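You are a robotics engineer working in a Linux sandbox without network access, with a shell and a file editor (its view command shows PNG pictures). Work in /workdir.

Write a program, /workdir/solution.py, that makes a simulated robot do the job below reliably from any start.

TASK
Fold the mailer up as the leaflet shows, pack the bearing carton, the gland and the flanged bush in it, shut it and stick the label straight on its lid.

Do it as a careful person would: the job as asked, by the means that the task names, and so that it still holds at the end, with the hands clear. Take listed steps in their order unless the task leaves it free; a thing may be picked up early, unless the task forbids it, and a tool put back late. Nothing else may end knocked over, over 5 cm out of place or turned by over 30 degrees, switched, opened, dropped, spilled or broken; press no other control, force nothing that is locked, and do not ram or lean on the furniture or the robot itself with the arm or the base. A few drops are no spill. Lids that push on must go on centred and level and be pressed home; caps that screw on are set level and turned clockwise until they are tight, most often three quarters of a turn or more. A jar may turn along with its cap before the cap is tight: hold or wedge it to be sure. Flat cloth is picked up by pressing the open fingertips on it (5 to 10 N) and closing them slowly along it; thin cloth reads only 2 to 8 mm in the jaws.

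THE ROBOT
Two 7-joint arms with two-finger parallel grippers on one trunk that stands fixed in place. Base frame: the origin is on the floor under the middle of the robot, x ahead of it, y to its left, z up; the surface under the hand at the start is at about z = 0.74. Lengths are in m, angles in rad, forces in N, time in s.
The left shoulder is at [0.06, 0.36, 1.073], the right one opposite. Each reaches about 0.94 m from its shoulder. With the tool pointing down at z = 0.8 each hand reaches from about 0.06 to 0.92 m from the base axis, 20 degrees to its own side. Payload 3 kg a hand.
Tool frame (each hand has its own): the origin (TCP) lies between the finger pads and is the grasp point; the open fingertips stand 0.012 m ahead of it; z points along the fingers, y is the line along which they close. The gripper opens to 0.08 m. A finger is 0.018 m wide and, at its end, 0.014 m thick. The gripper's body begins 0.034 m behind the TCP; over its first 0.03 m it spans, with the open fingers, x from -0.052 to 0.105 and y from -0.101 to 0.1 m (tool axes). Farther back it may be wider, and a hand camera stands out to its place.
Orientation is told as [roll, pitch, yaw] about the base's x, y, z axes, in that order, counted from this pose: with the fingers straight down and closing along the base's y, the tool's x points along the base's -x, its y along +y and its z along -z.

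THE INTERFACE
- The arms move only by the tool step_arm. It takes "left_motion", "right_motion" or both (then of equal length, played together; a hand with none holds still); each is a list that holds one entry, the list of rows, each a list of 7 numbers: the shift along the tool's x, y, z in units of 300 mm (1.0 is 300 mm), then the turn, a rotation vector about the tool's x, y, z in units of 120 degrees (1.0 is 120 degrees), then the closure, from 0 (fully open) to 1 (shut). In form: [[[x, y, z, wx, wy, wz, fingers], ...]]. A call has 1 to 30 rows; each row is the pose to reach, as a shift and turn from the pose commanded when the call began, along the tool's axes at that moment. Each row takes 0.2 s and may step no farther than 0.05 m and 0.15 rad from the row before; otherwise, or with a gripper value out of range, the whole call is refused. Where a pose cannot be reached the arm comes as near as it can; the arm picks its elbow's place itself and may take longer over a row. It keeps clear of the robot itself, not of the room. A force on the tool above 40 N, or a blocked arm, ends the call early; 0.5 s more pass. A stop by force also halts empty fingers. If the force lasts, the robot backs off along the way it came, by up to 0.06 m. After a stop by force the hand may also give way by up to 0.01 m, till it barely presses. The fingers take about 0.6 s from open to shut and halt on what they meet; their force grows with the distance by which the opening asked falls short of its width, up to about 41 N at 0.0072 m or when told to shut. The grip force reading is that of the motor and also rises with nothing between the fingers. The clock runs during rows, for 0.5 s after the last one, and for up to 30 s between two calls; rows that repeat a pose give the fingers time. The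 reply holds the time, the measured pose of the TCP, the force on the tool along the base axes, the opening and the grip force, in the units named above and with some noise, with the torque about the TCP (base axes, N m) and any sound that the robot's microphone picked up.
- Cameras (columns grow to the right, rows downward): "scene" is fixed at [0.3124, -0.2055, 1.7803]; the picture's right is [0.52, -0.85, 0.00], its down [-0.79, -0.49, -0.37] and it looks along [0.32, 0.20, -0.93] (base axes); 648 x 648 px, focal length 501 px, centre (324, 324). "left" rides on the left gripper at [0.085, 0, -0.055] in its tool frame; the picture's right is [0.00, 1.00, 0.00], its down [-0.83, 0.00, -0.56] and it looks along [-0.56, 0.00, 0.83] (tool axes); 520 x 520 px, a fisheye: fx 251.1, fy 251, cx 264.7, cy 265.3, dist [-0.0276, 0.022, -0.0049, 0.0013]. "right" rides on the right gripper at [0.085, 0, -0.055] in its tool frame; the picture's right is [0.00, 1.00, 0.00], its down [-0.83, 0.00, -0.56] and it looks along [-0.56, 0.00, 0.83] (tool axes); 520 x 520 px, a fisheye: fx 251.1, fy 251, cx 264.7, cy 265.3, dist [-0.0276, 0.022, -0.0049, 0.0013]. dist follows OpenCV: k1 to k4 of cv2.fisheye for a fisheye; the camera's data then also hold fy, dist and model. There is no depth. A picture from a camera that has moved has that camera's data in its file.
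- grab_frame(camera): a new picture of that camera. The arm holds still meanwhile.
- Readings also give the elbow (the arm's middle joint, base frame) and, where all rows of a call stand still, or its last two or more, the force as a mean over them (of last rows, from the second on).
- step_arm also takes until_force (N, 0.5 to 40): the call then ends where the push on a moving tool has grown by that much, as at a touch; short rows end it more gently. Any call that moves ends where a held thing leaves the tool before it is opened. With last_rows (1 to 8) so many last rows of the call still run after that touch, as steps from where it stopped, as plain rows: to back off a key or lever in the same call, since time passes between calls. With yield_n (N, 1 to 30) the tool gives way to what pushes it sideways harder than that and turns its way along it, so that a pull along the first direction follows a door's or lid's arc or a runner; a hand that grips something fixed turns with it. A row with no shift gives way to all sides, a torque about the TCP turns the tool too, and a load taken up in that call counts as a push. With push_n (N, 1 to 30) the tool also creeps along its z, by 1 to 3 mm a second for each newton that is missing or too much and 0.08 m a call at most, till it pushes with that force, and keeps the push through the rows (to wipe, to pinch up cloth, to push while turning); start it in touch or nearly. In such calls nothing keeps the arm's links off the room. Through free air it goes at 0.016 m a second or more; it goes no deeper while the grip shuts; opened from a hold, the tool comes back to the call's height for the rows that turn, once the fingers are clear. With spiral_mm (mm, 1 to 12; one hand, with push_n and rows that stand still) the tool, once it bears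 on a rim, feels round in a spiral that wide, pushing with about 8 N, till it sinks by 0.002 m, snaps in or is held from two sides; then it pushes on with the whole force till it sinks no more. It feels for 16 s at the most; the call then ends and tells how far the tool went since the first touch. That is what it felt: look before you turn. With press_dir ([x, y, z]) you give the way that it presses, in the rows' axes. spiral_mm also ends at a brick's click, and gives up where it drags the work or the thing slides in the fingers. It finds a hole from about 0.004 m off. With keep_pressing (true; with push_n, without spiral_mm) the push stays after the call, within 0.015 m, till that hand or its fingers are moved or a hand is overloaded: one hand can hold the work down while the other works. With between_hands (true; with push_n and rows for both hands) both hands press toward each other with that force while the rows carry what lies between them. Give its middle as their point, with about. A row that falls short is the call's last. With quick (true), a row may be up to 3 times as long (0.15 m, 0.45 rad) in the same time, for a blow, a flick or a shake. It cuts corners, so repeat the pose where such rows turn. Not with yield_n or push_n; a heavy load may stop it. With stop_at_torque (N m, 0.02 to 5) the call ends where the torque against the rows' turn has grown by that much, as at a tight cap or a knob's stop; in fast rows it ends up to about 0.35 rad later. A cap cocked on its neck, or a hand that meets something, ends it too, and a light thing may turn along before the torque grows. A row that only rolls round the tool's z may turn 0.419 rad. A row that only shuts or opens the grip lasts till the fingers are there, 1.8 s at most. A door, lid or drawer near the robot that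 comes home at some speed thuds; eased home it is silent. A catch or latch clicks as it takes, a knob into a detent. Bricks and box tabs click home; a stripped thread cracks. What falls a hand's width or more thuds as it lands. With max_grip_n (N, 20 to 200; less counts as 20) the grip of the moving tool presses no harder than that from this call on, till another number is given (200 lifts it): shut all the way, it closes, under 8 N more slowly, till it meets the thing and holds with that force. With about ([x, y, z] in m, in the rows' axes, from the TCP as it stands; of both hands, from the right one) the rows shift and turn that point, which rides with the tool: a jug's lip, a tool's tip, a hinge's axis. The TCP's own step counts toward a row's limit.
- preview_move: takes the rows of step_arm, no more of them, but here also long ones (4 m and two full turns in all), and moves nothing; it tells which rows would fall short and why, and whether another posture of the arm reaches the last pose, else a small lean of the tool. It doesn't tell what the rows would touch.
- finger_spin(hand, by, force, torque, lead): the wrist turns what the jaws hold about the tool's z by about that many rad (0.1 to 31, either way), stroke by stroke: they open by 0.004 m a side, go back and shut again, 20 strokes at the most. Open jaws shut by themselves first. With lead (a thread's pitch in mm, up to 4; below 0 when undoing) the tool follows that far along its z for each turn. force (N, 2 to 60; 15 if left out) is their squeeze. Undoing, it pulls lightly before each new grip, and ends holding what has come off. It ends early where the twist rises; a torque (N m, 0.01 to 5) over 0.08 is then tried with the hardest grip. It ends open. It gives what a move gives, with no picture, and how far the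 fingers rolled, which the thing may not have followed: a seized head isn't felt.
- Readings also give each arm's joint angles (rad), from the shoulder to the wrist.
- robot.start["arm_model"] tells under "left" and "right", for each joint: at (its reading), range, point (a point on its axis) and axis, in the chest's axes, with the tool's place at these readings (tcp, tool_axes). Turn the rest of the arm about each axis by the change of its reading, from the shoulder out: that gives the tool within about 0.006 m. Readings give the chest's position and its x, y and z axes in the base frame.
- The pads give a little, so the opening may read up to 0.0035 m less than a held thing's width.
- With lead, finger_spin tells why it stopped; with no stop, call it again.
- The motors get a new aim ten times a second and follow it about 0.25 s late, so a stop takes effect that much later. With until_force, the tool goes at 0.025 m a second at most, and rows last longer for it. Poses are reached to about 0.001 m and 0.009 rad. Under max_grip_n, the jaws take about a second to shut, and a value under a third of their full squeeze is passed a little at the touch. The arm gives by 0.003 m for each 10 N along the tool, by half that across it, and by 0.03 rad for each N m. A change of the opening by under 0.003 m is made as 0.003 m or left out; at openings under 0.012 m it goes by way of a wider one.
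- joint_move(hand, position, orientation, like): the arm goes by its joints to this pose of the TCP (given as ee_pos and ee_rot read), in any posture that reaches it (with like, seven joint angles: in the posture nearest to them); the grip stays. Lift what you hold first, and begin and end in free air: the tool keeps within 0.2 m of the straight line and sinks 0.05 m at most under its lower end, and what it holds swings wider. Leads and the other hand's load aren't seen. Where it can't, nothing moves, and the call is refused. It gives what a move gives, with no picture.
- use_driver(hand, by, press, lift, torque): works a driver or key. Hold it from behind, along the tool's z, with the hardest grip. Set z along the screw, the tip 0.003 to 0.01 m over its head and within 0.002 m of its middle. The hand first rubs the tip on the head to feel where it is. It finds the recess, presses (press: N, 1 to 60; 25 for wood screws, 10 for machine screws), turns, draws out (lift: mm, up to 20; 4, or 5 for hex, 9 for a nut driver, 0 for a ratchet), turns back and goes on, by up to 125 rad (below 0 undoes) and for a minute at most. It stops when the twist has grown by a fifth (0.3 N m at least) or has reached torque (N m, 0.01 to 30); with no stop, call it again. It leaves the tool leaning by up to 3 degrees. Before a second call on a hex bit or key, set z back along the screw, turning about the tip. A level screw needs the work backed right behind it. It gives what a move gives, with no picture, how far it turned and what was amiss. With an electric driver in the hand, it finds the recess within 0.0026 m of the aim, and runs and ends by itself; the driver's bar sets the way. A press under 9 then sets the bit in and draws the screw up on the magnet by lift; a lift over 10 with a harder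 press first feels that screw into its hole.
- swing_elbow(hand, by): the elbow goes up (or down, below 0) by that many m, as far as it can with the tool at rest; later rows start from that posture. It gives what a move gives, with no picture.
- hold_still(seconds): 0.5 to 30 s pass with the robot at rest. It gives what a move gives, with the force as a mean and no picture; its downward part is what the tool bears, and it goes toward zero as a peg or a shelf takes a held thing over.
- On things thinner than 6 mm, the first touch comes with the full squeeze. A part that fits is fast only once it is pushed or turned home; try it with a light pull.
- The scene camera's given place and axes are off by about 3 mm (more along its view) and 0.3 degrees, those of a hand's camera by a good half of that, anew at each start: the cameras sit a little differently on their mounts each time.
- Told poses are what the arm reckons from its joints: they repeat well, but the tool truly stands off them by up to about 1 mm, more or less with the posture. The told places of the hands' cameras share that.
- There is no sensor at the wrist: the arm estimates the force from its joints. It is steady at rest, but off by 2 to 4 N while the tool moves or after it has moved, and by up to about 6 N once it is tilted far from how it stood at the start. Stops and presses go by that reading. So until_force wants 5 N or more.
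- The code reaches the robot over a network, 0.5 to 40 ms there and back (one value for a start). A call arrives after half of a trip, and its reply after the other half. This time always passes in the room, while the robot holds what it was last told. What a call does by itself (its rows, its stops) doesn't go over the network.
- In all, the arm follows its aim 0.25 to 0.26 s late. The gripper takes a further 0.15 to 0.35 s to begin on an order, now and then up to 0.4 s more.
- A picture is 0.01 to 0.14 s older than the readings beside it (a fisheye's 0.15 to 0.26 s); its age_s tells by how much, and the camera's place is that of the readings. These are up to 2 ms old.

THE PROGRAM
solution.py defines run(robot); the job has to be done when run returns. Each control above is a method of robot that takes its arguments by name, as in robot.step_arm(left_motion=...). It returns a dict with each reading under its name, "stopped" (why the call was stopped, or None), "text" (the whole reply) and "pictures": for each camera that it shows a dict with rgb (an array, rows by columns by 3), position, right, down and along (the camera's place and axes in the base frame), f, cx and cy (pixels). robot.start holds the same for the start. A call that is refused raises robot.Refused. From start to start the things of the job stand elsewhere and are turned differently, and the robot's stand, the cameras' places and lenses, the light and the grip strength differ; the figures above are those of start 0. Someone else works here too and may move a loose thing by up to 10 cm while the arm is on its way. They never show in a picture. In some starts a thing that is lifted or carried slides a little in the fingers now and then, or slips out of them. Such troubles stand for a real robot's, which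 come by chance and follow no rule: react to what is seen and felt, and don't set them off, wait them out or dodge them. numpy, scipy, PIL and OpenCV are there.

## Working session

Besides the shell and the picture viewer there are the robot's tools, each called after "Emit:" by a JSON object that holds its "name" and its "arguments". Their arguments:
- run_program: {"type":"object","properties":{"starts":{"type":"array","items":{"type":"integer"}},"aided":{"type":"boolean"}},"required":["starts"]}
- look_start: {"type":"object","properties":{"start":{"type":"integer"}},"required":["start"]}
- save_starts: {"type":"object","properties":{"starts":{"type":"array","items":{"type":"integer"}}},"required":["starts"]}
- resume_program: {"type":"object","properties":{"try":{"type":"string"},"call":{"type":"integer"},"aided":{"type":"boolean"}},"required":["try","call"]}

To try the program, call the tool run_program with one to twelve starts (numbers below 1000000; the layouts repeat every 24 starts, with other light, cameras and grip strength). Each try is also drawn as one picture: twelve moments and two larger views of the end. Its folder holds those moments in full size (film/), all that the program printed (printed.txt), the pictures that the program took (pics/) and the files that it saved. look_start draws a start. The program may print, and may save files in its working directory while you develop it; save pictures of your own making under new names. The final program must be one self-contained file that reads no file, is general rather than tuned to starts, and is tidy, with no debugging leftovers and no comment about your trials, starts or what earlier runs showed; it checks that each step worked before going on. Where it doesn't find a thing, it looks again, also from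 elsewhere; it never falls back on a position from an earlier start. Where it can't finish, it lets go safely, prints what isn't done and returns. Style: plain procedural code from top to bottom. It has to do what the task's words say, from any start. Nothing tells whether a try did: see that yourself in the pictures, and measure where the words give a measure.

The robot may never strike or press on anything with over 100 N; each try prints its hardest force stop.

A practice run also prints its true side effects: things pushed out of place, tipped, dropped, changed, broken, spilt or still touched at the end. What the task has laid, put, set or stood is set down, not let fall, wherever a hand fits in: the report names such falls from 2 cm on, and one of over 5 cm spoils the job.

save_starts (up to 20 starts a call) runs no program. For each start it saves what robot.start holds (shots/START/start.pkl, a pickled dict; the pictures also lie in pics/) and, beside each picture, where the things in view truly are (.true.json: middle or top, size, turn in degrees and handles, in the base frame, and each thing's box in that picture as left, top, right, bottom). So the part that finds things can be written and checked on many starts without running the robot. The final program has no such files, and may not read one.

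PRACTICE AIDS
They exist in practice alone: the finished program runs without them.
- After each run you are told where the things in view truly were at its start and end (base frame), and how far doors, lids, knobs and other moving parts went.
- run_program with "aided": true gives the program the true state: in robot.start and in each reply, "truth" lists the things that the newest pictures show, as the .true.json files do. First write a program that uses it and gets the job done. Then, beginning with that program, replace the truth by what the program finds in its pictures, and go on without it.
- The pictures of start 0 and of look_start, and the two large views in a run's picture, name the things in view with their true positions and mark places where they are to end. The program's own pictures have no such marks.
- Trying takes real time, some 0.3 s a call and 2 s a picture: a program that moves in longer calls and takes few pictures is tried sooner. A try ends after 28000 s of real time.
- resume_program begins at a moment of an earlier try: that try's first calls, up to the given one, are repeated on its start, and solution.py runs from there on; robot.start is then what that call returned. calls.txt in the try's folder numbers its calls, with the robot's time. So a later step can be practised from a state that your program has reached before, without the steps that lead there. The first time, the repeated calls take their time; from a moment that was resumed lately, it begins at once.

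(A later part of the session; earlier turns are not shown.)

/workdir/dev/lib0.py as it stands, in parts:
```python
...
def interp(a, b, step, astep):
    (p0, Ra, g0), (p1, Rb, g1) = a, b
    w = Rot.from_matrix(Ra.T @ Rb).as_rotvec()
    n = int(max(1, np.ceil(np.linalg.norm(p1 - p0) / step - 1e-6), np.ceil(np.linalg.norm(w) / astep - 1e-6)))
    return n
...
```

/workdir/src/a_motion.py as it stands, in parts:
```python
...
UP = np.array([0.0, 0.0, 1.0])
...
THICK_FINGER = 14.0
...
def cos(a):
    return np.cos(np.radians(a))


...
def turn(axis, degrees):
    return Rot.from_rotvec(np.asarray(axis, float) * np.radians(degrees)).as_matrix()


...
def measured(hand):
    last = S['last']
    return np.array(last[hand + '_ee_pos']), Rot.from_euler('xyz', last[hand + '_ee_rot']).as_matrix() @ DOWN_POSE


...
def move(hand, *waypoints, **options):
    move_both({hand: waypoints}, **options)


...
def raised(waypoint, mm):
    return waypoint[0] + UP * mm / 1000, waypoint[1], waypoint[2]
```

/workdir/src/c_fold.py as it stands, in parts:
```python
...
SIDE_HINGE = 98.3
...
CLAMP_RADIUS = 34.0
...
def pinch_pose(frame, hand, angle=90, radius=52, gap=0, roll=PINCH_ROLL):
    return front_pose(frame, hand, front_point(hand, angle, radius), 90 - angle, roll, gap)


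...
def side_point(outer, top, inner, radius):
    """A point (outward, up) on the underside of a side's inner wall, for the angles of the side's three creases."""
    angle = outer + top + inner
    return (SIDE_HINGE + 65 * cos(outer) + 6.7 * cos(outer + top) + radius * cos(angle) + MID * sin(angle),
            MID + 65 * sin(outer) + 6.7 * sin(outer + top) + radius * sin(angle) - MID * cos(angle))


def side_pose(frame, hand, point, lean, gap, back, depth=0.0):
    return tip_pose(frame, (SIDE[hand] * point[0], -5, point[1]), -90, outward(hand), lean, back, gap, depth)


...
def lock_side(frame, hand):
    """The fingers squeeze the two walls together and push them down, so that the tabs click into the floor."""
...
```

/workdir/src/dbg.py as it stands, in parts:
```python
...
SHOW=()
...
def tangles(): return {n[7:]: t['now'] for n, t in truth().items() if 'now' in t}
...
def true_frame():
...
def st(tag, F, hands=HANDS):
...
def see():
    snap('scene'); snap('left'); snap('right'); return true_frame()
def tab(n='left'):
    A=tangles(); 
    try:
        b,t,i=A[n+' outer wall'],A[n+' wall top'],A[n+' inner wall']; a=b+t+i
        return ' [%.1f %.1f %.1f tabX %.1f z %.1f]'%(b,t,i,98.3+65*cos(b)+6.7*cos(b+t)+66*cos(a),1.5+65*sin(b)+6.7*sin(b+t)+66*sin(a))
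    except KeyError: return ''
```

```bash
cd /workdir && cat src/c_fold.py src/dbg.py src/t1.py src/t2.py; cat dev/mk.sh dev/log.sh
```

```text
# ---------------------------------------------------------------- folding

WALL_HINGE, WALL_HEIGHT = 59.0, 64.5
EAR_HINGE, EAR_LENGTH = 94.9, 55.0
SIDE_HINGE = 98.3
MID = 1.5           # mm, half the card's thickness
PINCH_X, PINCH_ROLL = 76.0, 10.0
PINCH_FORCE = 32
LIFT_DEPTH = 17.0
CLAMP_RADIUS = 34.0


def outward(hand):
    return 90 - 90 * SIDE[hand]


def front_pose(frame, hand, point, tilt, roll, gap, offset=(0, 0, 0), twist=0.0):
    """A hand whose fingers close across the front wall: tilted toward the robot, and rolled to its own side.

    The offset (mm: outward, toward the lid, along the fingers) names the place in the hand that lies at the point.
    """
    lean = turn(UP, frame[2] + twist) @ turn((1, 0, 0), tilt) @ turn((0, 1, 0), roll * SIDE[hand])
    return place(frame, point) - lean @ (np.multiply(offset, (SIDE[hand], 1, -1))) / 1000, lean @ turn(UP, outward(hand) + 180) @ DOWN_POSE, gap


def front_point(hand, angle, radius, outside=0.0):
    return (SIDE[hand] * PINCH_X, -WALL_HINGE - radius * cos(angle) - outside * sin(angle), MID + radius * sin(angle) - outside * cos(angle))


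def pinch_pose(frame, hand, angle=90, radius=52, gap=0, roll=PINCH_ROLL):
    return front_pose(frame, hand, front_point(hand, angle, radius), 90 - angle, roll, gap)


def tipped(frame, holder, angle, waypoint):
    """A waypoint that goes along when the mailer is tipped about the floor's edge on the holding hand's side."""
    pivot = place(frame, (SIDE[holder] * SIDE_HINGE, 0, 0))
    tip = turn(heading(frame[2] + 90), SIDE[holder] * angle)
    return pivot + tip @ (waypoint[0] - pivot), tip @ waypoint[1], waypoint[2]


def floor_pose(frame, z):
    return tip_pose(frame, (-50, 20, z), 180, 180, 18, -HALF_FINGER)


def raise_front_wall(frame):
    """The left hand holds the floor down. A right finger lifts the front wall where it overhangs the table, takes it and stands it upright."""
    def pushing(angle, tilt, beyond=-0.5, gap=80, back=0):
        return front_pose(frame, 'right', front_point('right', angle, WALL_HEIGHT + beyond, MID), tilt, 0, gap, (0, -gap / 2, TIP - LIFT_DEPTH + back))

    def pinching(angle):
        return pinch_pose(frame, 'right', angle, WALL_HEIGHT + TIP - LIFT_DEPTH, roll=0)
    travel_both({'left': floor_pose(frame, 18), 'right': pushing(0, 17, 5, back=38)}, 90)
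    move_both({'left': [floor_pose(frame, 6)], 'right': [pushing(0, 17, 5, back=22)]}, step=6)
    move_both({'left': [floor_pose(frame, -3)], 'right': [pushing(0, 17, 5)]}, step=2.5); st('beside', frame)
    move('right', pushing(0, 17, -1), step=2); st('bite', frame)
    move('right', pushing(8, 24, -1), pushing(16, 32, -1), pushing(26, 40), step=4, swing=3); st('lifted', frame)
    move('right', *[pushing(angle, min(40, 90 - angle)) for angle in (34, 42, 50, 55)], step=6); st('pushed', frame)
    move('right', *[pushing(55, 35, gap=gap) for gap in (68, 56, 44, 32, 20, 8)], *[pinching(55)] * 3, max_grip_n=200); st('pinched', frame)
    move('left', raised(S['aim']['left'], 90)); st('alone', frame)
    move('right', *[pinching(angle) for angle in (62, 70, 80, 90)], step=6); st('upright', frame)


def carry_by_wall(frame):
    move('right', pinch_pose(frame, 'right', radius=WALL_HEIGHT + TIP - LIFT_DEPTH + 0.5, roll=0), step=20); st('slid', frame)


def take_front_wall(frame, hand, radius=52):
    travel(hand, pinch_pose(frame, hand, 90, 90, 30), 120)
    move(hand, pinch_pose(frame, hand, 90, radius + 6, 30), step=12)
    move(hand, pinch_pose(frame, hand, 90, radius, 30), step=2)
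    grip(hand, 0, 3, max_grip_n=PINCH_FORCE); st('taken', frame)


def leave_front_wall(frame, hand):
    let_go(hand, 30)
    move(hand, pinch_pose(frame, hand, 90, 120, 30))


def fold_front_ear(frame, hand):
    """The shut fingers sweep the upright front wall's ear round, nearly onto the wall; it springs back to square."""
    side = SIDE[hand]

    def sweep(angle, z=40):
        ahead = MID + 9.3 * abs(sin(angle)) + 17 * abs(cos(angle))
        point = (side * (EAR_HINGE + 38 * cos(angle) + ahead * sin(angle)), -WALL_HINGE + 38 * sin(angle) - ahead * cos(angle), z)
        return tip_pose(frame, point, outward(hand), outward(hand), 20)
    travel(hand, sweep(-15, 75), 100)
    move(hand, sweep(-15), *[sweep(angle) for angle in range(0, 166, 15)], sweep(172), sweep(176), sweep(176), step=14); st('swept', frame)
    move(hand, *[sweep(angle) for angle in (160, 140, 120, 100, 80)], sweep(80, 90), step=20); st('rest', frame)


def back_ear_pose(frame, hand, angle, lean, under=0.0, radius=EAR_LENGTH):
    """The shut fingers' inner side touches the flat back wall's ear at a radius, with the tips `under` mm beyond that."""
    reach = radius * cos(angle) + MID * sin(angle) - under * sin(lean)
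    z = MID + radius * sin(angle) - MID * cos(angle) - under * cos(lean)
    return tip_pose(frame, (SIDE[hand] * (EAR_HINGE + reach), 84, z), outward(hand), outward(hand), lean, HALF_FINGER)


def fold_back_ear(frame, hand):
    """The other hand tips the blank so that the fingers get under the back ear, and they fold it right over."""
    holder = OTHER[hand]
    hold = S['aim'][holder]

    def ear(tip, *pose):
        return tipped(frame, holder, tip, back_ear_pose(frame, hand, *pose))
    travel(hand, ear(8, 0, 33, 0, EAR_LENGTH + 30), 100)
    move(holder, tipped(frame, holder, 8, hold), swing=3); st('tipped', frame)
    move(hand, ear(8, 0, 33, 17, EAR_LENGTH + 12), ear(8, 0, 33, 17, EAR_LENGTH + 1), step=8)
    steps = [(8, 8, 33, 16), (8, 18, 33, 14), (8, 28, 33, 12), (6, 38, 31, 11), (3, 50, 28, 11), (0, 62, 20, 11)]
    move_both({hand: [ear(*step) for step in steps], holder: [tipped(frame, holder, step[0], hold) for step in steps]}, step=8); st('ear up', frame)
    over = [ear(0, angle, 0, 0, EAR_LENGTH - 11) for angle in (90, 105, 120, 135, 150, 162, 171, 176, 176)]
    move(hand, ear(0, 76, 10, 11), *over, step=12); st('over', frame)
    move(hand, *over[4::-1], ear(0, 80, 0, -30), step=20); st('rest', frame)


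def raise_back_wall(frame, hand):
    """The hand takes the standing back ear and swings the back wall up by it. The blank gives a little under the pull."""
    def holding(angle, gap=0):
        hinge = WALL_HINGE - np.interp(angle, (0, 20, 68, 96), (0, 11, 13, 2))
        point = (SIDE[hand] * EAR_HINGE, hinge + 41 * cos(angle) - 47 * sin(angle), MID + 41 * sin(angle) + 47 * cos(angle))
        return tip_pose(frame, point, -90, -90, np.interp(angle, (68, 96), (-12, 15)), gap=gap, depth=TIP)
    move(OTHER[hand], pinch_pose(frame, OTHER[hand], 78, CLAMP_RADIUS), swing=4)
    travel(hand, raised(holding(0, 44), 35), 110)
    move(hand, holding(0, 44), step=12)
    grip(hand, 0, 3, max_grip_n=20); st('ear held', frame)
    for top in (24, 48, 68, 82, 96):
        move(hand, *[holding(angle) for angle in np.linspace(top - (20 if top < 70 else 9), top, 4)], step=6); st('back %d' % top, frame)


def clamp_walls(frame, hand):
    """The hand that holds the front wall leans it in, so that its body presses the back ear down and keeps the back wall up."""
    move(hand, *[pinch_pose(frame, hand, angle, CLAMP_RADIUS) for angle in (88, 94.5)], raised(pinch_pose(frame, hand, 94.5, CLAMP_RADIUS), -5),
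         step=2, swing=1.5); st('clamped', frame)
    let_go(OTHER[hand], 30)
    move(OTHER[hand], raised(S['aim'][OTHER[hand]], 70)); st('off', frame)


def side_point(outer, top, inner, radius):
    """A point (outward, up) on the underside of a side's inner wall, for the angles of the side's three creases."""
    angle = outer + top + inner
    return (SIDE_HINGE + 65 * cos(outer) + 6.7 * cos(outer + top) + radius * cos(angle) + MID * sin(angle),
            MID + 65 * sin(outer) + 6.7 * sin(outer + top) + radius * sin(angle) - MID * cos(angle))


def side_pose(frame, hand, point, lean, gap, back, depth=0.0):
    return tip_pose(frame, (SIDE[hand] * point[0], -5, point[1]), -90, outward(hand), lean, back, gap, depth)


def raise_side(frame, hand):
    """The other hand tips the mailer so that a finger gets under the side, and it creases the outer wall upright."""
    holder = OTHER[hand]
    hold = S['aim'][holder]

    def pushing(tip, outer, flex, radius=61):
        lean = np.clip(72 - outer, -8, 38) + tip * 0.5
        return tipped(frame, holder, tip, side_pose(frame, hand, side_point(outer, flex, flex, radius), lean, 80, -40, 19))
    travel(hand, pushing(7, 0, 0, 85), 130)
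    move(holder, tipped(frame, holder, 7, hold), swing=3); st('tipped', frame)
    move(hand, pushing(7, 0, 0, 63), step=8); st('under', frame)
    steps = [(7, 2, 2), (4, 6, 6), (0, 14, 8)]
    move_both({hand: [pushing(*step) for step in steps], holder: [tipped(frame, holder, step[0], hold) for step in steps]}, step=7); st('level', frame)
    move(hand, *[pushing(0, outer, 8) for outer in (22, 30, 40, 50, 60, 70, 77, 84)], step=11); st('raised', frame)
    move(hand, *[pushing(0, outer, 2) for outer in (70, 55, 40)], side_pose(frame, hand, (235, 160), 20, 80, -40), step=18); st('rest', frame)


def roll_side(frame, hand):
    """The inner finger's back rolls the inner wall over the ears, and its pad draws it in."""
    def rolling(angle):
        top = min(angle - 100, 95) if angle < 215 else np.interp(angle, (215, 255), (95, 78))
        lean = np.interp(angle, (185, 255), (15, 0))
        point = side_point(90, top, angle - 90 - top, np.interp(angle, (110, 140, 205, 240), (40, 18, 18, 42)))
        gap = 40 if angle < 175 else (SIDE_HINGE + 2 - point[0]) / cos(lean)
        return side_pose(frame, hand, point, lean, gap, gap / 2 + (THICK_FINGER if angle < 180 - lean else 0))

    def upright(outer):
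        return raised(side_pose(frame, hand, side_point(outer, 4, 4, 61), 15, 40, 20 + THICK_FINGER), -20)
    move(hand, *[side_pose(frame, hand, (215, z), 20, 40, 20 + THICK_FINGER) for z in (140, 80)])
    move(hand, *[upright(outer) for outer in (45, 55, 65, 75, 85, 90)], step=12); st('up', frame)
    for angles in ((110, 125, 140), (160, 170), (180, 195), (205, 215), (230, 240), (250, 255)):
        move(hand, *[rolling(angle) for angle in angles], step=6); st('a%d' % angles[-1]+tab(hand), frame)


def lock_side(frame, hand):
    """The fingers squeeze the two walls together and push them down, so that the tabs click into the floor."""
    def squeezing(gap, z):
        return side_pose(frame, hand, (SIDE_HINGE + MID + (68 - z) * sin(4), z), -4, gap, -gap / 2)
    for gap in (17, 12):
        move(hand, squeezing(gap, 28), squeezing(gap, 28), step=2); st('g%d' % gap+tab(hand), frame)
    grip(hand, 0, 3, max_grip_n=20); st('squeezed'+tab(hand), frame)
    held = S['aim'][hand]
    for down in (4, 7, 10, 13):
        move(hand, *[raised(held, -down)] * 2, step=2); st('down %d' % down+tab(hand), frame)
    move(hand, raised(held, -2))
    let_go(hand, 36); st('open'+tab(hand), frame)
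    move(hand, raised(S['aim'][hand], 80)); st('off', frame)
import pickle
SHOW=()
from PIL import Image
def log(*a):
    with open('log.txt', 'a') as f: f.write(' '.join(str(x) for x in a) + '\n')
def report(stop, reply, options):
    if 'until_force' not in options or 'limit' in stop or 'reach' in stop:
        log('STOP', stop[:90], [l[40:200] for l in reply['text'].split('\n') if 'out of reach' in l], [reply[h+'_joint angles'] for h in HANDS])
def snap(cam, name=None):
    if cam != 'scene': note(S['robot'].hold_still(seconds=0.5))
    pic = note(S['robot'].grab_frame(camera=cam))['pictures'][cam]
    if name:
        pickle.dump((pic, S['last']), open(name + '.pkl', 'wb')); Image.fromarray(pic['rgb']).save(name + '.png')
    return pic
def truth(): return {t['name']: t for t in S['last'].get('truth', [])}
def tangles(): return {n[7:]: t['now'] for n, t in truth().items() if 'now' in t}
PAN = {'front wall': (None, (0, -59), (-1, 0), (0, -91.3)), 'back wall': (None, (0, 59), (1, 0), (0, 91.6)),
       'lid': ('back wall', (0, 124.1), (1, 0), (0, 181.4)), 'tuck flap': ('lid', (0, 238.7), (1, 0), (0, 267.7))}
for s_, n_ in ((1, 'right'), (-1, 'left')):
    PAN[n_ + ' outer wall'] = (None, (s_ * 98.3, 0), (0, -s_), (s_ * 131, 0))
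    PAN[n_ + ' wall top'] = (n_ + ' outer wall', (s_ * 163.3, 0), (0, -s_), (s_ * 166.8, 0))
    PAN[n_ + ' inner wall'] = (n_ + ' wall top', (s_ * 170, 0), (0, -s_), (s_ * 202.2, 0))
    PAN[n_ + ' front ear'] = ('front wall', (s_ * 94.9, -92.2), (0, -s_), (s_ * 121.3, -90.1))
    PAN[n_ + ' back ear'] = ('back wall', (s_ * 94.9, 92.3), (0, -s_), (s_ * 121.3, 90.2))
    PAN[n_ + ' lid wing'] = ('lid', (s_ * 86.9, 179.9), (0, -s_), (s_ * 111, 182.1))
def fkp(name, A, pt):
    pt = np.array(pt, float)
    while name:
        par, pv, ax, _ = PAN[name]; pv = np.array([*pv, 1.5])
        pt = pv + turn([*ax, 0.0], A[name]) @ (pt - pv); name = par
    return pt
def true_frame():
    Tt = truth(); A = tangles(); a = []; b = []
    if 'mailer' in Tt: a.append([0, 0, 1.5]); b.append(Tt['mailer']['centre'])
    for n in A:
        for key, pt, nm in (('pivot', PAN[n][1], PAN[n][0]), ('centre', PAN[n][3], n)):
            try: a.append(fkp(nm, A, [*pt, 1.5])); b.append(Tt['mailer ' + n][key])
            except KeyError: pass
    if not a: return None
    a = np.array(a)[:, :2] / 1000; b = np.array(b)[:, :2]; am = a.mean(0); bm = b.mean(0); a -= am; b = b - bm
    y = np.degrees(np.arctan2((a[:, 0] * b[:, 1] - a[:, 1] * b[:, 0]).sum(), (a * b).sum())) if np.abs(a).max() > 0.04 else Tt['mailer']['yaw']
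    return (*(bm - turn(UP, y)[:2, :2] @ am), y)
def short(n): return {'lid': 'lid', 'tuck flap': 'tuck'}.get(n) or ''.join(w[0] for w in n.split())
def st(tag, F, hands=HANDS):
    out = [tag, 't%.0f' % S['last']['time']]
    for h in hands:
        out.append('%s(%.1f %.1f %.1f) F(%.0f %.0f %.0f) g%.1f' % (h[0].upper(), *local(F, measured(h)[0]), *(force(h) @ turn(UP, F[2])), opening(h)))
    G = true_frame()
    if G: out.append('M(%.1f %.1f %.1f)' % (*local(F, [*G[:2], 0])[:2], wrap(G[2] - F[2])))
    m = truth().get('mailer')
    if m and m['tilt']: out.append('tilt%d' % m['tilt'])
    out.append(' '.join('%s=%.0f' % (short(n), a) for n, a in sorted(tangles().items()) if abs(a) >= 1.5 and (short(n) in SHOW or not SHOW)))
    out += [l[:50] for l in S['last']['text'].split('\n') if 'click' in l or 'thud' in l or 'crack' in l]
    log(*out); remember()
def remember():
    with open('aims.pkl', 'ab') as f: pickle.dump((S['last']['time'], np.r_[measured('left')[0], measured('right')[0]], S['aim']), f)
def recall():
    import glob
    now = np.r_[measured('left')[0], measured('right')[0]]
    for path in sorted(glob.glob('/workdir/runs/*/aims.pkl'))[::-1]:
        f = open(path, 'rb')
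        while True:
            try: t, p, aim = pickle.load(f)
            except EOFError: break
            if abs(t - S['last']['time']) < 0.35 and np.abs(p - now).max() < 0.001: S['aim'] = aim; return
    log('NO AIM FOUND')
def run(robot):
    begin(robot)
    if S['last']['time'] > 1: recall()
    try: main()
    except Trouble as e: log('TROUBLE', e); snap('scene', 'trouble')
def hz():
    t=truth().get('mailer front wall')
    return t and round((t['handles'][0][2] if 'handles' in t else t['centre'][2])*1000-741.5,1)
def see():
    snap('scene'); snap('left'); snap('right'); return true_frame()
def tab(n='left'):
    A=tangles(); 
    try:
        b,t,i=A[n+' outer wall'],A[n+' wall top'],A[n+' inner wall']; a=b+t+i
        return ' [%.1f %.1f %.1f tabX %.1f z %.1f]'%(b,t,i,98.3+65*cos(b)+6.7*cos(b+t)+66*cos(a),1.5+65*sin(b)+6.7*sin(b+t)+66*sin(a))
    except KeyError: return ''
def main():
    F=see()
    take_front_wall(F,'right',CLAMP_RADIUS); leave_front_wall(F,'left'); F=see(); st('seen',F)
    fold_front_ear(F,'left')
    fold_back_ear(F,'left'); F=see(); st('seen',F)
    raise_back_wall(F,'left')
    clamp_walls(F,'right'); F=see(); st('seen',F)
    raise_side(F,'left'); F=see(); st('seen',F)
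    roll_side(F,'left'); lock_side(F,'left'); F=see(); st('seen',F)
def tab(n='left'):
    A=tangles(); 
    try:
        b,t,i=A[n+' outer wall'],A[n+' wall top'],A[n+' inner wall']; a=b+t+i
        return ' [%.1f %.1f %.1f tabX %.1f z %.1f]'%(b,t,i,98.3+65*cos(b)+6.7*cos(b+t)+66*cos(a),1.5+65*sin(b)+6.7*sin(b+t)+66*sin(a))
    except KeyError: return ''
def main():
    F=see(); hand='left'; st('start'+tab(),F,[hand])
    def squeezing(gap, z, lean=-2):
        return side_pose(F, hand, (SIDE_HINGE + MID + 0.5- (68 - z) * sin(lean) / cos(lean), z), lean, gap, -gap / 2)
    def s(tag): st(tag+tab(),F,[hand])
    for gap in (17,14,11):
        move(hand, squeezing(gap, 28,-7), squeezing(gap, 28,-7), step=2); s('g%d' % gap)
    grip(hand, 0, 3, max_grip_n=20); s('squeezed')
    held = S['aim'][hand]
    for d in (3,6,9):
        move(hand, *[raised(held, -d)] * 2,step=2); s('down %d'%d)
    snap('right','a'); snap('left','b')
    for gap in (15,):
        grip(hand,gap,3); s('open %d'%gap)
    move(hand, squeezing(15, 19,-2), step=2); s('palm')
    move(hand, squeezing(15, 16,-2), step=2); s('palm')
    grip(hand, 0, 3, max_grip_n=200); s('hard')
    held = S['aim'][hand]
    for dx in (2,4,0,-2,-4,0):
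        move(hand,(held[0]+heading(F[2])*dx/1000,None,None),(None,None,None),step=2); s('dx %d'%dx)
    move(hand, raised(held, 6))
    let_go(hand, 36); s('open')
    move(hand, raised(S['aim'][hand], 80)); s('off')
#!/bin/bash
cd /workdir; cat "$@" > solution.py; python3 -m py_compile solution.py
#!/bin/bash
cd /workdir; date; for d in $(ls -d runs/* | tail -${1:-1}); do echo $d; grep -v '  off' $d/log.txt | cut -c1-${2:-210}; done
```

```bash
cd /workdir && cat src/b_carry.py; dev/log.sh 1 230 | tail -40
```

```text
# ---------------------------------------------------------------- the flat blank and its surroundings

HALF_OUTLINE = [(0, -123.5), (95, -123.5), (126, -120), (150, -105), (150, -58.5), (163, -58.5), (236, -51.5), (236, 51.5), (163, 58.5),
                (150, 58.5), (150, 105), (126, 120), (112, 138), (143, 175), (143, 211), (87, 232), (82, 280), (65, 296.5), (0, 296.5)]
TURN_POINT = np.array([0.0, 55.0, 0.0])     # middle of the smallest circle round the blank
CORNER = np.array([150.2, 58.5, 0.0])       # the inside corners between the ears and the side walls
TRUNK_EDGE = 0.17
PART_RADIUS = {'bearing carton': 36, 'gland': 21, 'flanged bush': 19}
PART_WIDTH = {'bearing carton': 50, 'gland': 36, 'flanged bush': 38}
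PART_PERIOD = {'bearing carton': 90, 'gland': 60, 'flanged bush': 30}
GRASP_HEIGHT = 7.0


def dense(polygon, spacing):
    corners = np.asarray(polygon, float)
    return np.vstack([np.linspace(a, b, max(1, int(np.ceil(np.linalg.norm(b - a) / spacing))), endpoint=False)
                      for a, b in zip(corners, np.roll(corners, -1, axis=0))])


def blank_outline():
    rim = dense(HALF_OUTLINE + [(-x, y) for x, y in HALF_OUTLINE[-2:0:-1]], 25)
    return np.column_stack([rim, np.zeros(len(rim))])


def distance_to_block(block, positions):
    """Distance (mm, below 0 inside) from positions to a block on the table: a frame and its two half sizes."""
    beyond = np.abs(local(block[:3], positions)[..., :2]) - block[3:]
    return np.linalg.norm(np.maximum(beyond, 0), axis=-1) + np.minimum(beyond.max(axis=-1), 0)


def free_room(scene, positions):
    return min(distance_to_block(scene[name], positions).min() for name in ('feeder', 'leaflet'))


def work_frame(scene):
    """Where the blank is folded: front wall toward the robot, clear of the leaflet, with room for a hand beside the feeder."""
    outline = blank_outline()
    hand_room = np.array([(x, y, 0) for x in (260, 310, 350) for y in range(-140, 141, 35)])
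    spots = [(x, y, -90.0) for x in np.arange(0.34, 0.72, 0.01) for y in np.arange(0.0, 0.24, 0.01)]

    def cost(spot):
        tight = max(0, 20 - free_room(scene, place(spot, np.vstack([outline, hand_room]))))
        overhang = max(0, scene['edge'] + 0.135 - spot[0]) * 1000
        return 20 * tight + 5 * overhang + 1000 * abs(spot[0] - 0.52) + 700 * spot[1]
    return min(spots, key=cost)


def frames_between(a, b):
    """Frames from a (left out) to b, in short steps, turning about the blank's middle."""
    p, q = place(a, TURN_POINT), place(b, TURN_POINT)
    count = int(max(1, np.ceil(np.linalg.norm(q - p) / 0.015), np.ceil(abs(b[2] - a[2]) / 4)))
    return [about_middle(p + t * (q - p), a[2] + t * (b[2] - a[2])) for t in np.arange(1, count + 1) / count]


def about_middle(middle, yaw):
    return (*(middle[:2] - (turn(UP, yaw) @ TURN_POINT)[:2] / 1000), yaw)


def plan_slide(scene, start, goal):
    """The blank's way to the goal: slide, turn and slide, by the turning place that keeps best clear."""
    outline = blank_outline()
    goal = (goal[0], goal[1], start[2] + wrap(goal[2] - start[2]))
    middle = place(goal, TURN_POINT)

    def room(frame):
        rim = place(frame, outline)
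        return min(free_room(scene, rim), 1000 * (rim[:, 0].min() - TRUNK_EDGE), 1000 * (place(frame, TURN_POINT)[0] - scene['edge']) - 60)
    ways = []
    for dx in (0, -0.02, 0.02, -0.04, -0.07, -0.1):
        for dy in (0, -0.03, -0.06):
            for share in (0, 0.3):
                spot = middle + [dx, dy, 0]
                stops = [start, about_middle(spot, start[2] + share * (goal[2] - start[2])), about_middle(spot, goal[2]), goal]
                way = [frame for a, b in zip(stops, stops[1:]) for frame in frames_between(a, b)]
                wanted = np.minimum(18, room(start) + 3 * np.arange(len(way)))
                ways.append((np.maximum(0, wanted - [room(frame) for frame in way]).sum() + 0.1 * len(way), way))
    return min(ways, key=lambda entry: entry[0])[1]


def corner_pose(frame, corner, camera, play_mm, z):
    """The shut fingertips in an inside corner of the blank."""
    half = (HALF_FINGER, THICK_FINGER) if camera % 180 == 0 else (THICK_FINGER, HALF_FINGER)
    point = (CORNER + [half[0] + play_mm, half[1] + play_mm, 0]) * [*corner, 0] + UP * z
    return tip_pose(frame, point, camera)


def corner_reach(scene, hand, way, corner, camera):
    """For how many frames of the way a hand can stay in that corner."""
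    body = np.array([(x, y, 0) for x in (-0.025, 0.025) for y in (-0.101, 0, 0.101)] + [(0.108, 0, 0), (-0.055, 0, 0)])
    first = None
    for count, frame in enumerate(way):
        position, rotation, _ = corner_pose(frame, corner, camera, 4, 0)
        first = yaw_of(hand, position, rotation) - frame[2] if first is None else first
        twist = first + frame[2] - yaw_middle(hand, position)
        across = (position - place(frame, (0, 0, 0)))[1] * -SIDE[hand]
        if abs(twist) > 145 or across < 0.02 or not 0.31 < from_shoulder(hand, position)[0] < 0.86 or free_room(scene, position + body @ rotation.T) < 8:
            return count
    return len(way)


def slide_stroke(scene, way):
    """Takes the blank along as much of the way as one hold in two opposite corners allows."""
    holds = []
    for corner in ((1, 1), (1, -1), (-1, 1), (-1, -1)):
        hold = {}
        for hand in HANDS:
            own = tuple(SIDE[hand] * c for c in corner)
            count, _, camera = max((corner_reach(scene, hand, way, own, camera), -abs(wrap(way[0][2] + camera - 180)), camera)
                                   for camera in (0, 90, 180, 270))
            hold[hand] = (count, own, camera)
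        holds.append((min(entry[0] for entry in hold.values()), hold))
    count, hold = max(holds, key=lambda entry: entry[0])
    if count < 2:
        raise Trouble('no room for the hands to slide the mailer')

    def poses(hand, frames, play_mm, z):
        return [corner_pose(frame, *hold[hand][1:], play_mm, z) for frame in frames]
    travel_both({hand: poses(hand, way[:1], 9, 12)[0] for hand in HANDS})
    move_both({hand: poses(hand, way[:1], 9, 4) + poses(hand, way[:1], 9, 0.3) for hand in HANDS}, step=3)
    if all(measured(hand)[0][2] - S['aim'][hand][0][2] < 0.002 for hand in HANDS):
        move_both({hand: poses(hand, way[:1], 1, 0.3) for hand in HANDS}, step=3); st('caged', way[0])
        move_both({hand: poses(hand, way[1:count], 1, 0.3) for hand in HANDS}, step=16, swing=4.5); st('slid %d/%d' % (count, len(way)), way[count - 1])
        move_both({hand: poses(hand, way[count - 1:count], 6, 0.3) for hand in HANDS}, step=3)
    move_both({hand: [raised(S['aim'][hand], 90)] for hand in HANDS})


# ---------------------------------------------------------------- the parts

def part_pose(position, z, grasp, gap):
    camera, lean = grasp
    return tip_pose((position[0], position[1], 0), (0, 0, z), camera, camera + 180, lean, gap=gap)


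def choose_grasp(name, parts):
    """The heading of the hand's camera, and the lean that a part near the left shoulder calls for."""
    part = parts[name]
    reach, azimuth = from_shoulder('left', part)

    def lean(camera):
        return max(0, 0.335 - reach) / 0.0036 / max(0.1, cos(camera - azimuth - 180))

    def cost(camera):
        fingers = [part[:2] + heading(camera + side)[:2] * 0.048 for side in (90, -90)]
        near = min([1000 * np.linalg.norm(finger - other[:2]) - PART_RADIUS[key]
                    for finger in fingers for key, other in parts.items() if key != name] + [16])
        return abs(wrap(camera - azimuth - 180)) / 20 + max(0, lean(camera) - 30) - near
    camera = min((part[2] + turns for turns in range(0, 360, PART_PERIOD[name])), key=cost)
    return camera, min(38, lean(camera))


def pick_part(name, parts):
    """Takes a part from the table with the left hand. Returns the grasp."""
    grasp = choose_grasp(name, parts)
    travel('left', part_pose(parts[name], 30, grasp, 80), 90)
    move('left', part_pose(parts[name], GRASP_HEIGHT, grasp, 80), step=8)
    grip('left', 0, 3, max_grip_n=20)
    if not 15 < opening('left') < PART_WIDTH[name] + 8:
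        raise Trouble('the %s is not in the fingers' % name)
    return grasp


def parking_spot(scene, way, name, parts):
    """None if the part is out of the blank's way and in easy reach, else the nearest free spot that is."""
    cage = [(x, y, 0) for x in (-180, 180) for y in (-90, 90)]
    finger = [(-270, y, 0) for y in (-30, 0, 30)]
    swept = np.vstack([place(frame, np.vstack([blank_outline(), cage])) for frame in way] + [place(way[-1], finger)])[:, :2]

    def clear(spot, margin):
        return (spot[1] > way[-1][1] + 0.2 and from_shoulder('left', spot)[0] > 0.31 + margin / 1000
                and 1000 * np.linalg.norm(swept - spot, axis=1).min() > PART_RADIUS[name] + margin)
    here = parts[name][:2]
    if clear(here, 25):
        return None
    spots = [np.array([x, y]) for x in np.arange(scene['edge'] + 0.06, 0.8, 0.02) for y in np.arange(0.2, scene['end'] - 0.05, 0.02)]
    spots = [spot for spot in spots if clear(spot, 40) and distance_to_block(scene['leaflet'], np.array([*spot, TABLE])) > 130
             and all(np.linalg.norm(spot - other[:2]) > 0.1 for key, other in parts.items() if key != name)]
    if not spots:
        raise Trouble('no free spot for the %s' % name)
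    return min(spots, key=lambda spot: np.linalg.norm(spot - here))


def park_part(name, parts, spot):
    grasp = pick_part(name, parts)
    travel('left', part_pose(spot, GRASP_HEIGHT + 6, grasp, 0), 42)
    move('left', part_pose(spot, GRASP_HEIGHT + 0.3, grasp, 0), step=3)
    let_go('left', PART_WIDTH[name] + 24)
    move('left', raised(S['aim']['left'], 45))
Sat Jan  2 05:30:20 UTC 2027
runs/067_start4
taken t131 L(-73.6 -59.1 53.9) F(-4 -2 1) g3.0 R(76.7 -59.8 35.5) F(3 1 -1) g2.7 M(0.7 -0.5 -0.2) fw=90 rbe=89 rfe=88
seen t136 L(-75.7 -58.5 121.0) F(-1 -1 0) g30.0 R(76.4 -59.4 35.7) F(1 1 0) g2.7 M(0.0 0.0 0.0) fw=89 rbe=89 rfe=88
swept t142 L(-62.8 -36.5 51.6) F(-3 1 2) g0.0 R(76.6 -59.8 35.0) F(1 -0 0) g2.7 M(-0.3 -1.1 0.5) fw=89 lfe=170 rfe=88
rest t144 L(-118.7 -23.3 101.2) F(-1 -2 -0) g0.0 R(76.2 -59.4 35.5) F(2 3 1) g2.7 M(0.0 0.1 -0.0) fw=89 lfe=88 rfe=88
tipped t147 L(-190.1 84.1 46.3) F(-2 -1 0) g0.0 R(82.0 -60.0 38.1) F(2 2 -1) g2.7 M(2.8 -0.7 0.1) tilt8 fw=89 rfe=88 row=8
ear up t151 L(-129.8 84.1 47.4) F(-2 -1 -1) g0.0 R(76.5 -59.8 35.8) F(3 1 2) g2.7 M(0.2 -0.1 -0.1) fw=89 lbe=63 lfe=88 rfe=88
over t154 L(-59.5 84.7 21.1) F(-4 -3 10) g0.0 R(76.4 -59.8 35.9) F(1 3 -1) g2.7 M(0.3 0.0 -0.2) fw=89 lbe=172 lfe=88 rfe=88
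rest t156 L(-114.7 84.2 96.8) F(-1 -1 0) g0.0 R(76.2 -59.9 35.7) F(1 3 -1) g2.7 M(-0.0 -0.6 0.1) fw=89 lbe=89 lfe=88 rfe=88
seen t158 L(-114.3 85.1 96.8) F(-1 -1 0) g0.0 R(76.1 -59.4 35.8) F(2 1 -1) g2.7 M(0.0 0.0 0.0) fw=89 lbe=89 lfe=88 rbe=89 rfe=88
ear held t167 L(-94.9 100.4 48.2) F(-2 -1 1) g3.0 R(76.6 -67.0 34.8) F(4 2 -1) g2.7 M(0.2 -1.1 0.0) fw=78 lbe=90 lfe=88 rfe=88
back 24 t169 L(-97.5 70.2 63.1) F(-7 11 0) g3.2 R(78.0 -70.8 34.9) F(5 -7 3) g3.0 M(-0.4 -9.0 2.0) tilt2 bw=18 fw=81 lbe=91 lfe=88 rfe=88
back 48 t171 L(-97.1 42.5 64.9) F(-8 9 0) g3.2 R(78.3 -71.0 34.9) F(6 -8 6) g3.0 M(-0.4 -9.4 2.2) tilt1 bw=43 fw=80 lbe=91 lfe=88 rbe=89 rfe=88
back 68 t173 L(-96.5 21.2 58.4) F(-7 7 4) g3.2 R(78.3 -71.0 34.9) F(5 -6 4) g3.0 M(-0.4 -9.3 2.2) bw=63 fw=80 lbe=90 lfe=88 rbe=89 rfe=88
back 82 t174 L(-96.0 12.5 50.6) F(-4 5 5) g3.0 R(78.0 -69.2 34.6) F(4 -3 3) g3.0 M(0.3 -6.0 1.4) bw=77 fw=79 lbe=90 lfe=88 rbe=89 rfe=88
back 96 t176 L(-95.5 5.9 39.4) F(-3 -0 7) g3.0 R(77.0 -67.7 34.5) F(2 1 1) g2.7 M(0.1 -3.0 0.7) bw=92 fw=78 lbe=90 lfe=88 rbe=89 rfe=88
clamped t179 L(-96.0 6.6 39.1) F(-3 3 5) g3.0 R(76.6 -58.3 35.2) F(4 -4 11) g3.0 M(-0.1 -1.7 0.7) bw=92 fw=92 lbe=90 lfe=88 rbe=89 rfe=88
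off t182 L(-94.9 5.9 106.3) F(-2 -1 1) g30.0 R(75.4 -56.2 35.1) F(-1 -2 9) g2.7 M(-0.8 1.8 -0.0) bw=91 fw=92 lbe=89 lfe=88 rbe=90 rfe=88
seen t184 L(-94.2 4.6 107.2) F(-0 0 0) g30.0 R(76.1 -57.8 35.1) F(-0 0 9) g2.7 M(0.0 0.0 0.0) fw=92 lbe=89 lfe=88 rbe=90 rfe=88
tipped t188 L(-215.5 -4.6 60.1) F(1 -3 1) g80.0 R(80.3 -57.7 37.8) F(-1 -0 9) g2.7 M(2.3 0.1 0.1) tilt7 fw=92 lbe=89 lfe=88 rbe=90 rfe=88 row=7
under t189 L(-193.6 -4.6 57.4) F(-3 -2 0) g80.0 R(80.3 -57.7 37.8) F(-1 -0 10) g2.7 M(2.3 0.1 0.1) tilt7 fw=92 lbe=89 lfe=88 rbe=90 rfe=88 row=7
level t190 L(-184.9 -5.0 68.2) F(-3 -3 -2) g80.0 R(76.2 -57.5 35.7) F(6 0 13) g2.7 M(0.0 0.5 -0.2) tilt1 fw=92 lbe=89 lfe=88 liw=6 low=14 lwt=7 rbe=90 rfe=88
raised t194 L(-56.9 -5.7 120.7) F(-1 1 1) g80.0 R(76.2 -57.3 35.6) F(2 -0 12) g2.7 M(0.4 0.6 -0.3) fw=92 lfe=89 liw=6 low=86 lwt=7 rbe=90 rfe=88
rest t197 L(-201.2 -4.8 184.6) F(-1 -2 2) g80.0 R(76.2 -57.2 35.6) F(2 -0 12) g2.7 M(0.2 0.5 -0.2) bw=91 fw=92 rbe=90 rfe=88
seen t199 L(-201.5 -7.3 184.6) F(-1 -2 2) g80.0 R(76.3 -57.8 35.6) F(2 0 12) g2.7 M(0.0 0.0 0.0) bw=91 fw=92 rbe=90 rfe=88
up t203 L(-126.7 -4.7 116.6) F(-5 -0 -2) g39.8 R(76.8 -57.9 35.0) F(3 0 9) g2.7 M(0.9 -0.2 0.1) fw=92 lbe=90 lfe=90 liw=5 low=90 lwt=6 rbe=90 rfe=88
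a140 [90.4 33.1 12.7 tabX 46.5 z 117.8] t205 L(-116.5 -4.3 90.1) F(-1 -1 8) g40.3 R(76.8 -58.0 35.0) F(4 2 10) g2.7 M(0.7 -0.3 0.1) fw=92 lbe=90 lfe=90 liw=13 low=90 lwt=33 rbe=90 rfe=88
a170 [90.2 66.5 9.9 tabX 27.7 z 84.4] t207 L(-97.0 -5.0 81.0) F(-6 -1 4) g39.8 R(76.9 -58.0 35.0) F(4 2 9) g2.7 M(0.8 -0.5 0.1) fw=92 lbe=90 lfe=90 liw=10 low=90 lwt=66 rbe=90 rfe=88
a195 [90.0 69.9 22.6 tabX 26.1 z 65.9] t208 L(-90.8 -4.5 77.3) F(-11 -5 18) g29.0 R(76.9 -58.0 35.0) F(6 1 12) g2.7 M(0.8 -0.5 0.1) fw=92 lbe=90 lfe=90 liw=23 low=90 lwt=70 rbe=90 rfe=88
STOP stopped in row 3 (left hand): the force on the tool passed its limit at 55 N (the readings [] [[0.759, 0.223, -0.218, 2.595, 0.74, 0.305, -0.166], [0.325, 0.466, 0.4, 2.477, -0.103, 0.155, -0.782]]
TROUBLE a move was stopped: stopped in row 3 (left hand): the force on the tool passed its limit at 55 N (the readings are from after the stop); the commanded pose is now the measured one
```

```bash
cd /workdir && cat runs/031_start4/log.txt 2>/dev/null | tail -30 | cut -c1-230; ls runs/031_start4; ls runs/067_start4; cat runs/067_start4/calls.txt | tail -40 | cut -c1-150
```

```text
start R [95.2 14.8 40.8] F [1.6 2.2 4.6] g10.5 M [0.0, 0.0, -0.0] [90.4, 74.1, 106.1, 90.1, 89.9] []
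g20 R [95.2 14.6 40.7] F [-0.8  3.6  3.7] g10.7 M [-0.0, -0.1, -0.2] [90.4, 74.9, 105.3, 90.1, 89.9] []
down3 R [95.  14.8 40.7] F [ 0.8  1.8 10. ] g10.7 M [-0.1, 0.1, -0.0] [90.4, 75.1, 105.1, 90.1, 89.9] []
  off right [0.1 0.2 5.8] 0.006 []
down6 R [95.  14.9 40.6] F [ 3.1 -1.6 18. ] g10.7 M [-0.1, 0.0, -0.0] [90.4, 75.8, 104.4, 90.1, 90.0] []
  off right [0.1 0.2 7. ] 0.008 ['heard: click, click']
down8 R [95.  14.9 39.8] F [ 4.  -0.3 21.4] g10.7 M [-0.1, 0.0, -0.0] [90.4, 80.2, 100.2, 90.1, 89.9] ['heard: click, click']
  off right [0.5 0.3 8.3] 0.011 []
down10 R [94.9 15.3 39.1] F [ 6.  -2.3 24. ] g10.7 M [-0.1, 0.0, -0.0] [90.4, 80.2, 100.1, 90.1, 89.9] []
a0.pkl
a0.png
calls.txt
film
film.png
log.txt
pics
printed.txt
s0.pkl
s0.png
solution.py
aims.pkl
calls.txt
film
film.png
log.txt
pics
printed.txt
solution.py
trouble.pkl
trouble.png
108 156.3 s grab_frame
109 157.3 s hold_still
110 157.3 s grab_frame
111 158.4 s hold_still
112 158.4 s grab_frame
113 159.7 s step_arm
114 163.0 s step_arm
115 164.1 s step_arm
116 167.2 s step_arm
117 169.3 s step_arm
118 171.3 s step_arm
119 173.2 s step_arm
120 174.5 s step_arm
121 175.8 s step_arm
122 179.3 s step_arm
123 181.1 s step_arm
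124 182.0 s step_arm
125 182.0 s grab_frame
126 183.0 s hold_still
127 183.0 s grab_frame
128 184.0 s hold_still
129 184.0 s grab_frame
130 186.6 s step_arm
131 187.7 s step_arm
132 188.9 s step_arm
133 190.2 s step_arm
134 193.9 s step_arm
135 197.0 s step_arm
136 197.0 s grab_frame
137 198.1 s hold_still
138 198.1 s grab_frame
139 199.1 s hold_still
140 199.1 s grab_frame
141 200.4 s step_arm
142 203.3 s step_arm
143 205.4 s step_arm
144 207.0 s step_arm
145 208.1 s step_arm
146 209.2 s step_arm
147 209.3 s grab_frame
```

```bash
cd /workdir && cat > src/t1.py <<'EOF'
def tilt_of(F,h):
    R=turn(UP,F[2]).T@measured(h)[1]
    return -np.degrees(np.arctan2(R[1,2],-R[2,2]))*-1
def main():
    F=true_frame(); hand='left'; holder='right'
    F=see()
    def s(tag): st(tag+tab(hand)+' tilt %.2f'%tilt_of(F,holder),F)
    def rolling(angle):
        top = min(angle - 100, 95) if angle < 215 else np.interp(angle, (215, 255), (95, 78))
        lean = np.interp(angle, (185, 255), (15, 0))
        point = side_point(90, top, angle - 90 - top, np.interp(angle, (110, 140, 205, 240), (40, 18, 18, 42)))
        gap = 40 if angle < 175 else (SIDE_HINGE + 2 - point[0]) / cos(lean)
        return side_pose(F, hand, point, lean, gap, gap / 2 + (THICK_FINGER if angle < 180 - lean else 0))
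    def clamp(a,down=5): move(holder, *[raised(pinch_pose(F, holder, a, CLAMP_RADIUS), -down)]*2, step=2, swing=1.5)
    s('start')
    clamp(93); s('93')
    for angles in ((180,), (190,), (200,), (215,)):
        move(hand, *[rolling(angle) for angle in angles], step=6); s('a%d' % angles[-1])
    clamp(94.5); s('94.5')
    for angles in ((230, 240), (250, 255)):
        move(hand, *[rolling(angle) for angle in angles], step=6); s('a%d' % angles[-1])
    lock_side(F,hand); F=see(); s('end')
EOF
dev/mk.sh src/a_motion.py src/b_carry.py src/c_fold.py src/dbg.py src/t1.py
```

```text
(no output)
```

Emit:
{"name": "resume_program", "arguments": {"try": "067_start4", "call": 144, "aided": true}}

```text
start 4: the program ran to its end; ended at 214 s after 11 calls; force stops 1, the hardest at 53 N; side effects: sp box front is still touched; sp box left side is still touched; sp box left inner is still touched; sp box right back ear is still touched; picture: runs/068_start4/film.png
truly, at the start (base frame, m): mailer middle [0.451, -0.084, 0.741], turned -91.0 degrees; bearing carton middle [0.571, 0.138, 0.748], turned 106.0 degrees; mailer inside top [0.455, -0.084, 0.743], turned -91.0 degrees; gland middle [0.397, 0.25, 0.748], turned 152.0 degrees; flanged bush middle [0.311, 0.153, 0.749], turned 173.0 degrees; label middle [0.534, -0.365, 0.815], turned -95.0 degrees; mailer right inner wall middle [0.447, -0.286, 0.741], turned to 0.0 degrees (shut 90.0, open 0.0); mailer right wall top middle [0.447, -0.25, 0.741], turned to 0.0 degrees (shut 90.0, open 0.0); label feeder middle [0.576, -0.369, 0.777], turned -95.0 degrees; mailer right outer wall middle [0.448, -0.215, 0.741], turned to -0.0 degrees (shut 90.0, open 0.0); mailer right back ear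 middle [0.539, -0.207, 0.741], turned to 0.0 degrees (shut 90.0, open 0.0); mailer left lid wing middle [0.636, 0.023, 0.741], turned to 0.0 degrees (shut 90.0, open 0.0); mailer left back ear middle [0.544, 0.036, 0.741], turned to 0.0 degrees (shut 90.0, open 0.0); mailer left inner wall middle [0.456, 0.118, 0.741], turned to 0.0 degrees (shut 90.0, open 0.0); mailer right front ear middle [0.358, -0.203, 0.741], turned to -0.0 degrees (shut 90.0, open 0.0); mailer left wall top middle [0.455, 0.083, 0.741], turned to 0.0 degrees (shut 90.0, open 0.0)
truly, at the end (base frame, m): mailer middle [0.452, 0.064, 0.742], turned -90.0 degrees; bearing carton middle [0.61, 0.299, 0.748], turned 106.0 degrees; mailer inside top [0.456, 0.064, 0.743], turned -90.0 degrees; gland middle [0.409, 0.42, 0.748], turned 152.0 degrees; flanged bush middle [0.529, 0.38, 0.749], turned 173.0 degrees; label middle [0.534, -0.365, 0.815], turned -95.0 degrees; mailer left wall top middle [0.453, 0.159, 0.808], turned to 71.4 degrees (shut 90.0, open 0.0); mailer left inner wall middle [0.453, 0.124, 0.808], turned to 20.0 degrees (shut 90.0, open 0.0); mailer right front ear middle [0.42, -0.032, 0.772], turned to 88.1 degrees (shut 90.0, open 0.0); mailer left outer wall middle [0.453, 0.163, 0.774], turned to 89.6 degrees (shut 90.0, open 0.0); mailer left front ear middle [0.421, 0.159, 0.772], turned to 89.5 degrees (shut 90.0, open 0.0); mailer left back ear middle [0.489, 0.159, 0.775], turned to 89.5 degrees (shut 90.0, open 0.0); mailer front wall middle [0.394, 0.064, 0.774], turned to 91.8 degrees (shut 90.0, open 0.0); mailer right outer wall middle [0.452, -0.067, 0.742], turned to 0.7 degrees (shut 90.0, open 0.0); mailer left lid wing middle [0.525, 0.175, 0.864], turned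 to 0.9 degrees (shut 90.0, open 0.0); mailer right back ear middle [0.488, -0.031, 0.776], turned to 89.3 degrees (shut 90.0, open 0.0)
truly, parts that move: mailer right inner wall turns from 90 (shut) to 0 (open) degrees: 0 at the start, 0 to 0.1 on the way, 0.1 at the end; mailer right wall top turns from 90 (shut) to 0 (open) degrees: 0 at the start, 0 to 0.4 on the way, 0.4 at the end; mailer right outer wall turns from 90 (shut) to 0 (open) degrees: -0 at the start, -0 to 7.9 on the way, 0.7 at the end; mailer right back ear turns from 90 (shut) to 0 (open) degrees: 0 at the start, 0 to 90.2 on the way, 89.3 at the end; mailer left lid wing turns from 90 (shut) to 0 (open) degrees: 0 at the start, 0 to 1.3 on the way, 0.9 at the end; mailer left back ear turns from 90 (shut) to 0 (open) degrees: 0 at the start, 0 to 172 on the way, 89.5 at the end; mailer left inner wall turns from 90 (shut) to 0 (open) degrees: 0 at the start, 0 to 20.4 on the way, 20 at the end; mailer right front ear turns from 90 (shut) to 0 (open) degrees: -0 at the start, -0 to 88.2 on the way, 88.1 at the end
```

```bash
cd /workdir && dev/log.sh 1 250
```

```text
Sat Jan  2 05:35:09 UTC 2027
runs/068_start4
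start [90.2 66.5 9.9 tabX 27.7 z 84.4] tilt -3.02 t209 L(-97.8 -4.6 81.1) F(-6 -1 4) g39.8 R(76.1 -57.8 35.3) F(5 2 10) g2.7 M(0.0 0.0 0.0) fw=92 lbe=90 lfe=90 liw=10 low=90 lwt=66 rbe=90 rfe=88
93 [90.2 66.6 10.0 tabX 27.7 z 84.2] tilt -2.37 t210 L(-97.8 -4.6 81.0) F(-5 -1 4) g39.8 R(76.1 -57.7 35.3) F(5 -1 13) g2.7 M(-0.0 0.0 0.0) fw=92 lbe=90 lfe=90 liw=10 low=90 lwt=67 rbe=90 rfe=88
a180 [89.7 71.6 15.7 tabX 26.4 z 72.1] tilt -2.25 t211 L(-90.9 -4.2 78.9) F(-5 -2 7) g29.3 R(76.1 -57.7 35.3) F(4 -1 14) g2.7 M(0.1 -0.0 -0.0) fw=92 lbe=90 lfe=90 liw=16 low=90 lwt=72 rbe=90 rfe=88
a190 [89.5 72.1 20.4 tabX 26.5 z 66.3] tilt -2.19 t212 L(-89.6 -3.9 77.2) F(-4 -3 12) g28.0 R(76.2 -57.7 35.3) F(3 2 9) g2.7 M(0.1 -0.0 -0.0) fw=92 lbe=90 lfe=90 liw=20 low=90 lwt=72 rbe=89 rfe=88
a200 [89.5 72.7 19.8 tabX 26.5 z 66.2] tilt -2.19 t213 L(-89.3 -3.9 77.4) F(-7 -6 19) g28.0 R(76.2 -57.7 35.3) F(3 2 10) g2.7 M(0.1 -0.0 -0.0) fw=92 lbe=90 lfe=90 liw=20 low=90 lwt=73 rbe=89 rfe=88
STOP stopped in row 2 (left hand): the force on the tool passed its limit at 53 N (the readings [] [[0.75, 0.232, -0.206, 2.59, 0.752, 0.304, -0.178], [0.347, 0.464, 0.379, 2.484, -0.112, 0.133, -0.77]]
TROUBLE a move was stopped: stopped in row 2 (left hand): the force on the tool passed its limit at 53 N (the readings are from after the stop); the commanded pose is now the measured one
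```

```bash
cd /workdir && python3 - <<'EOF'
s=open('src/t1.py').read()
s=s.replace("clamp(93); s('93')","clamp(93); s('93'); clamp(92); s('92'); clamp(91.2); s('91.2')")
s=s.replace("def s(tag): st(tag+tab(hand)+' tilt %.2f'%tilt_of(F,holder),F)","def s(tag): A=tangles(); st(tag+tab(hand)+' tilt %.2f fw %.1f bw %.1f'%(tilt_of(F,holder),A.get('front wall',0),A.get('back wall',0)),F)")
s=s.replace("s('start')","global SHOW; SHOW=('lbe','lfe'); s('start')")
open('src/t1.py','w').write(s)
EOF
dev/mk.sh src/a_motion.py src/b_carry.py src/c_fold.py src/dbg.py src/t1.py
```

```text
(no output)
```

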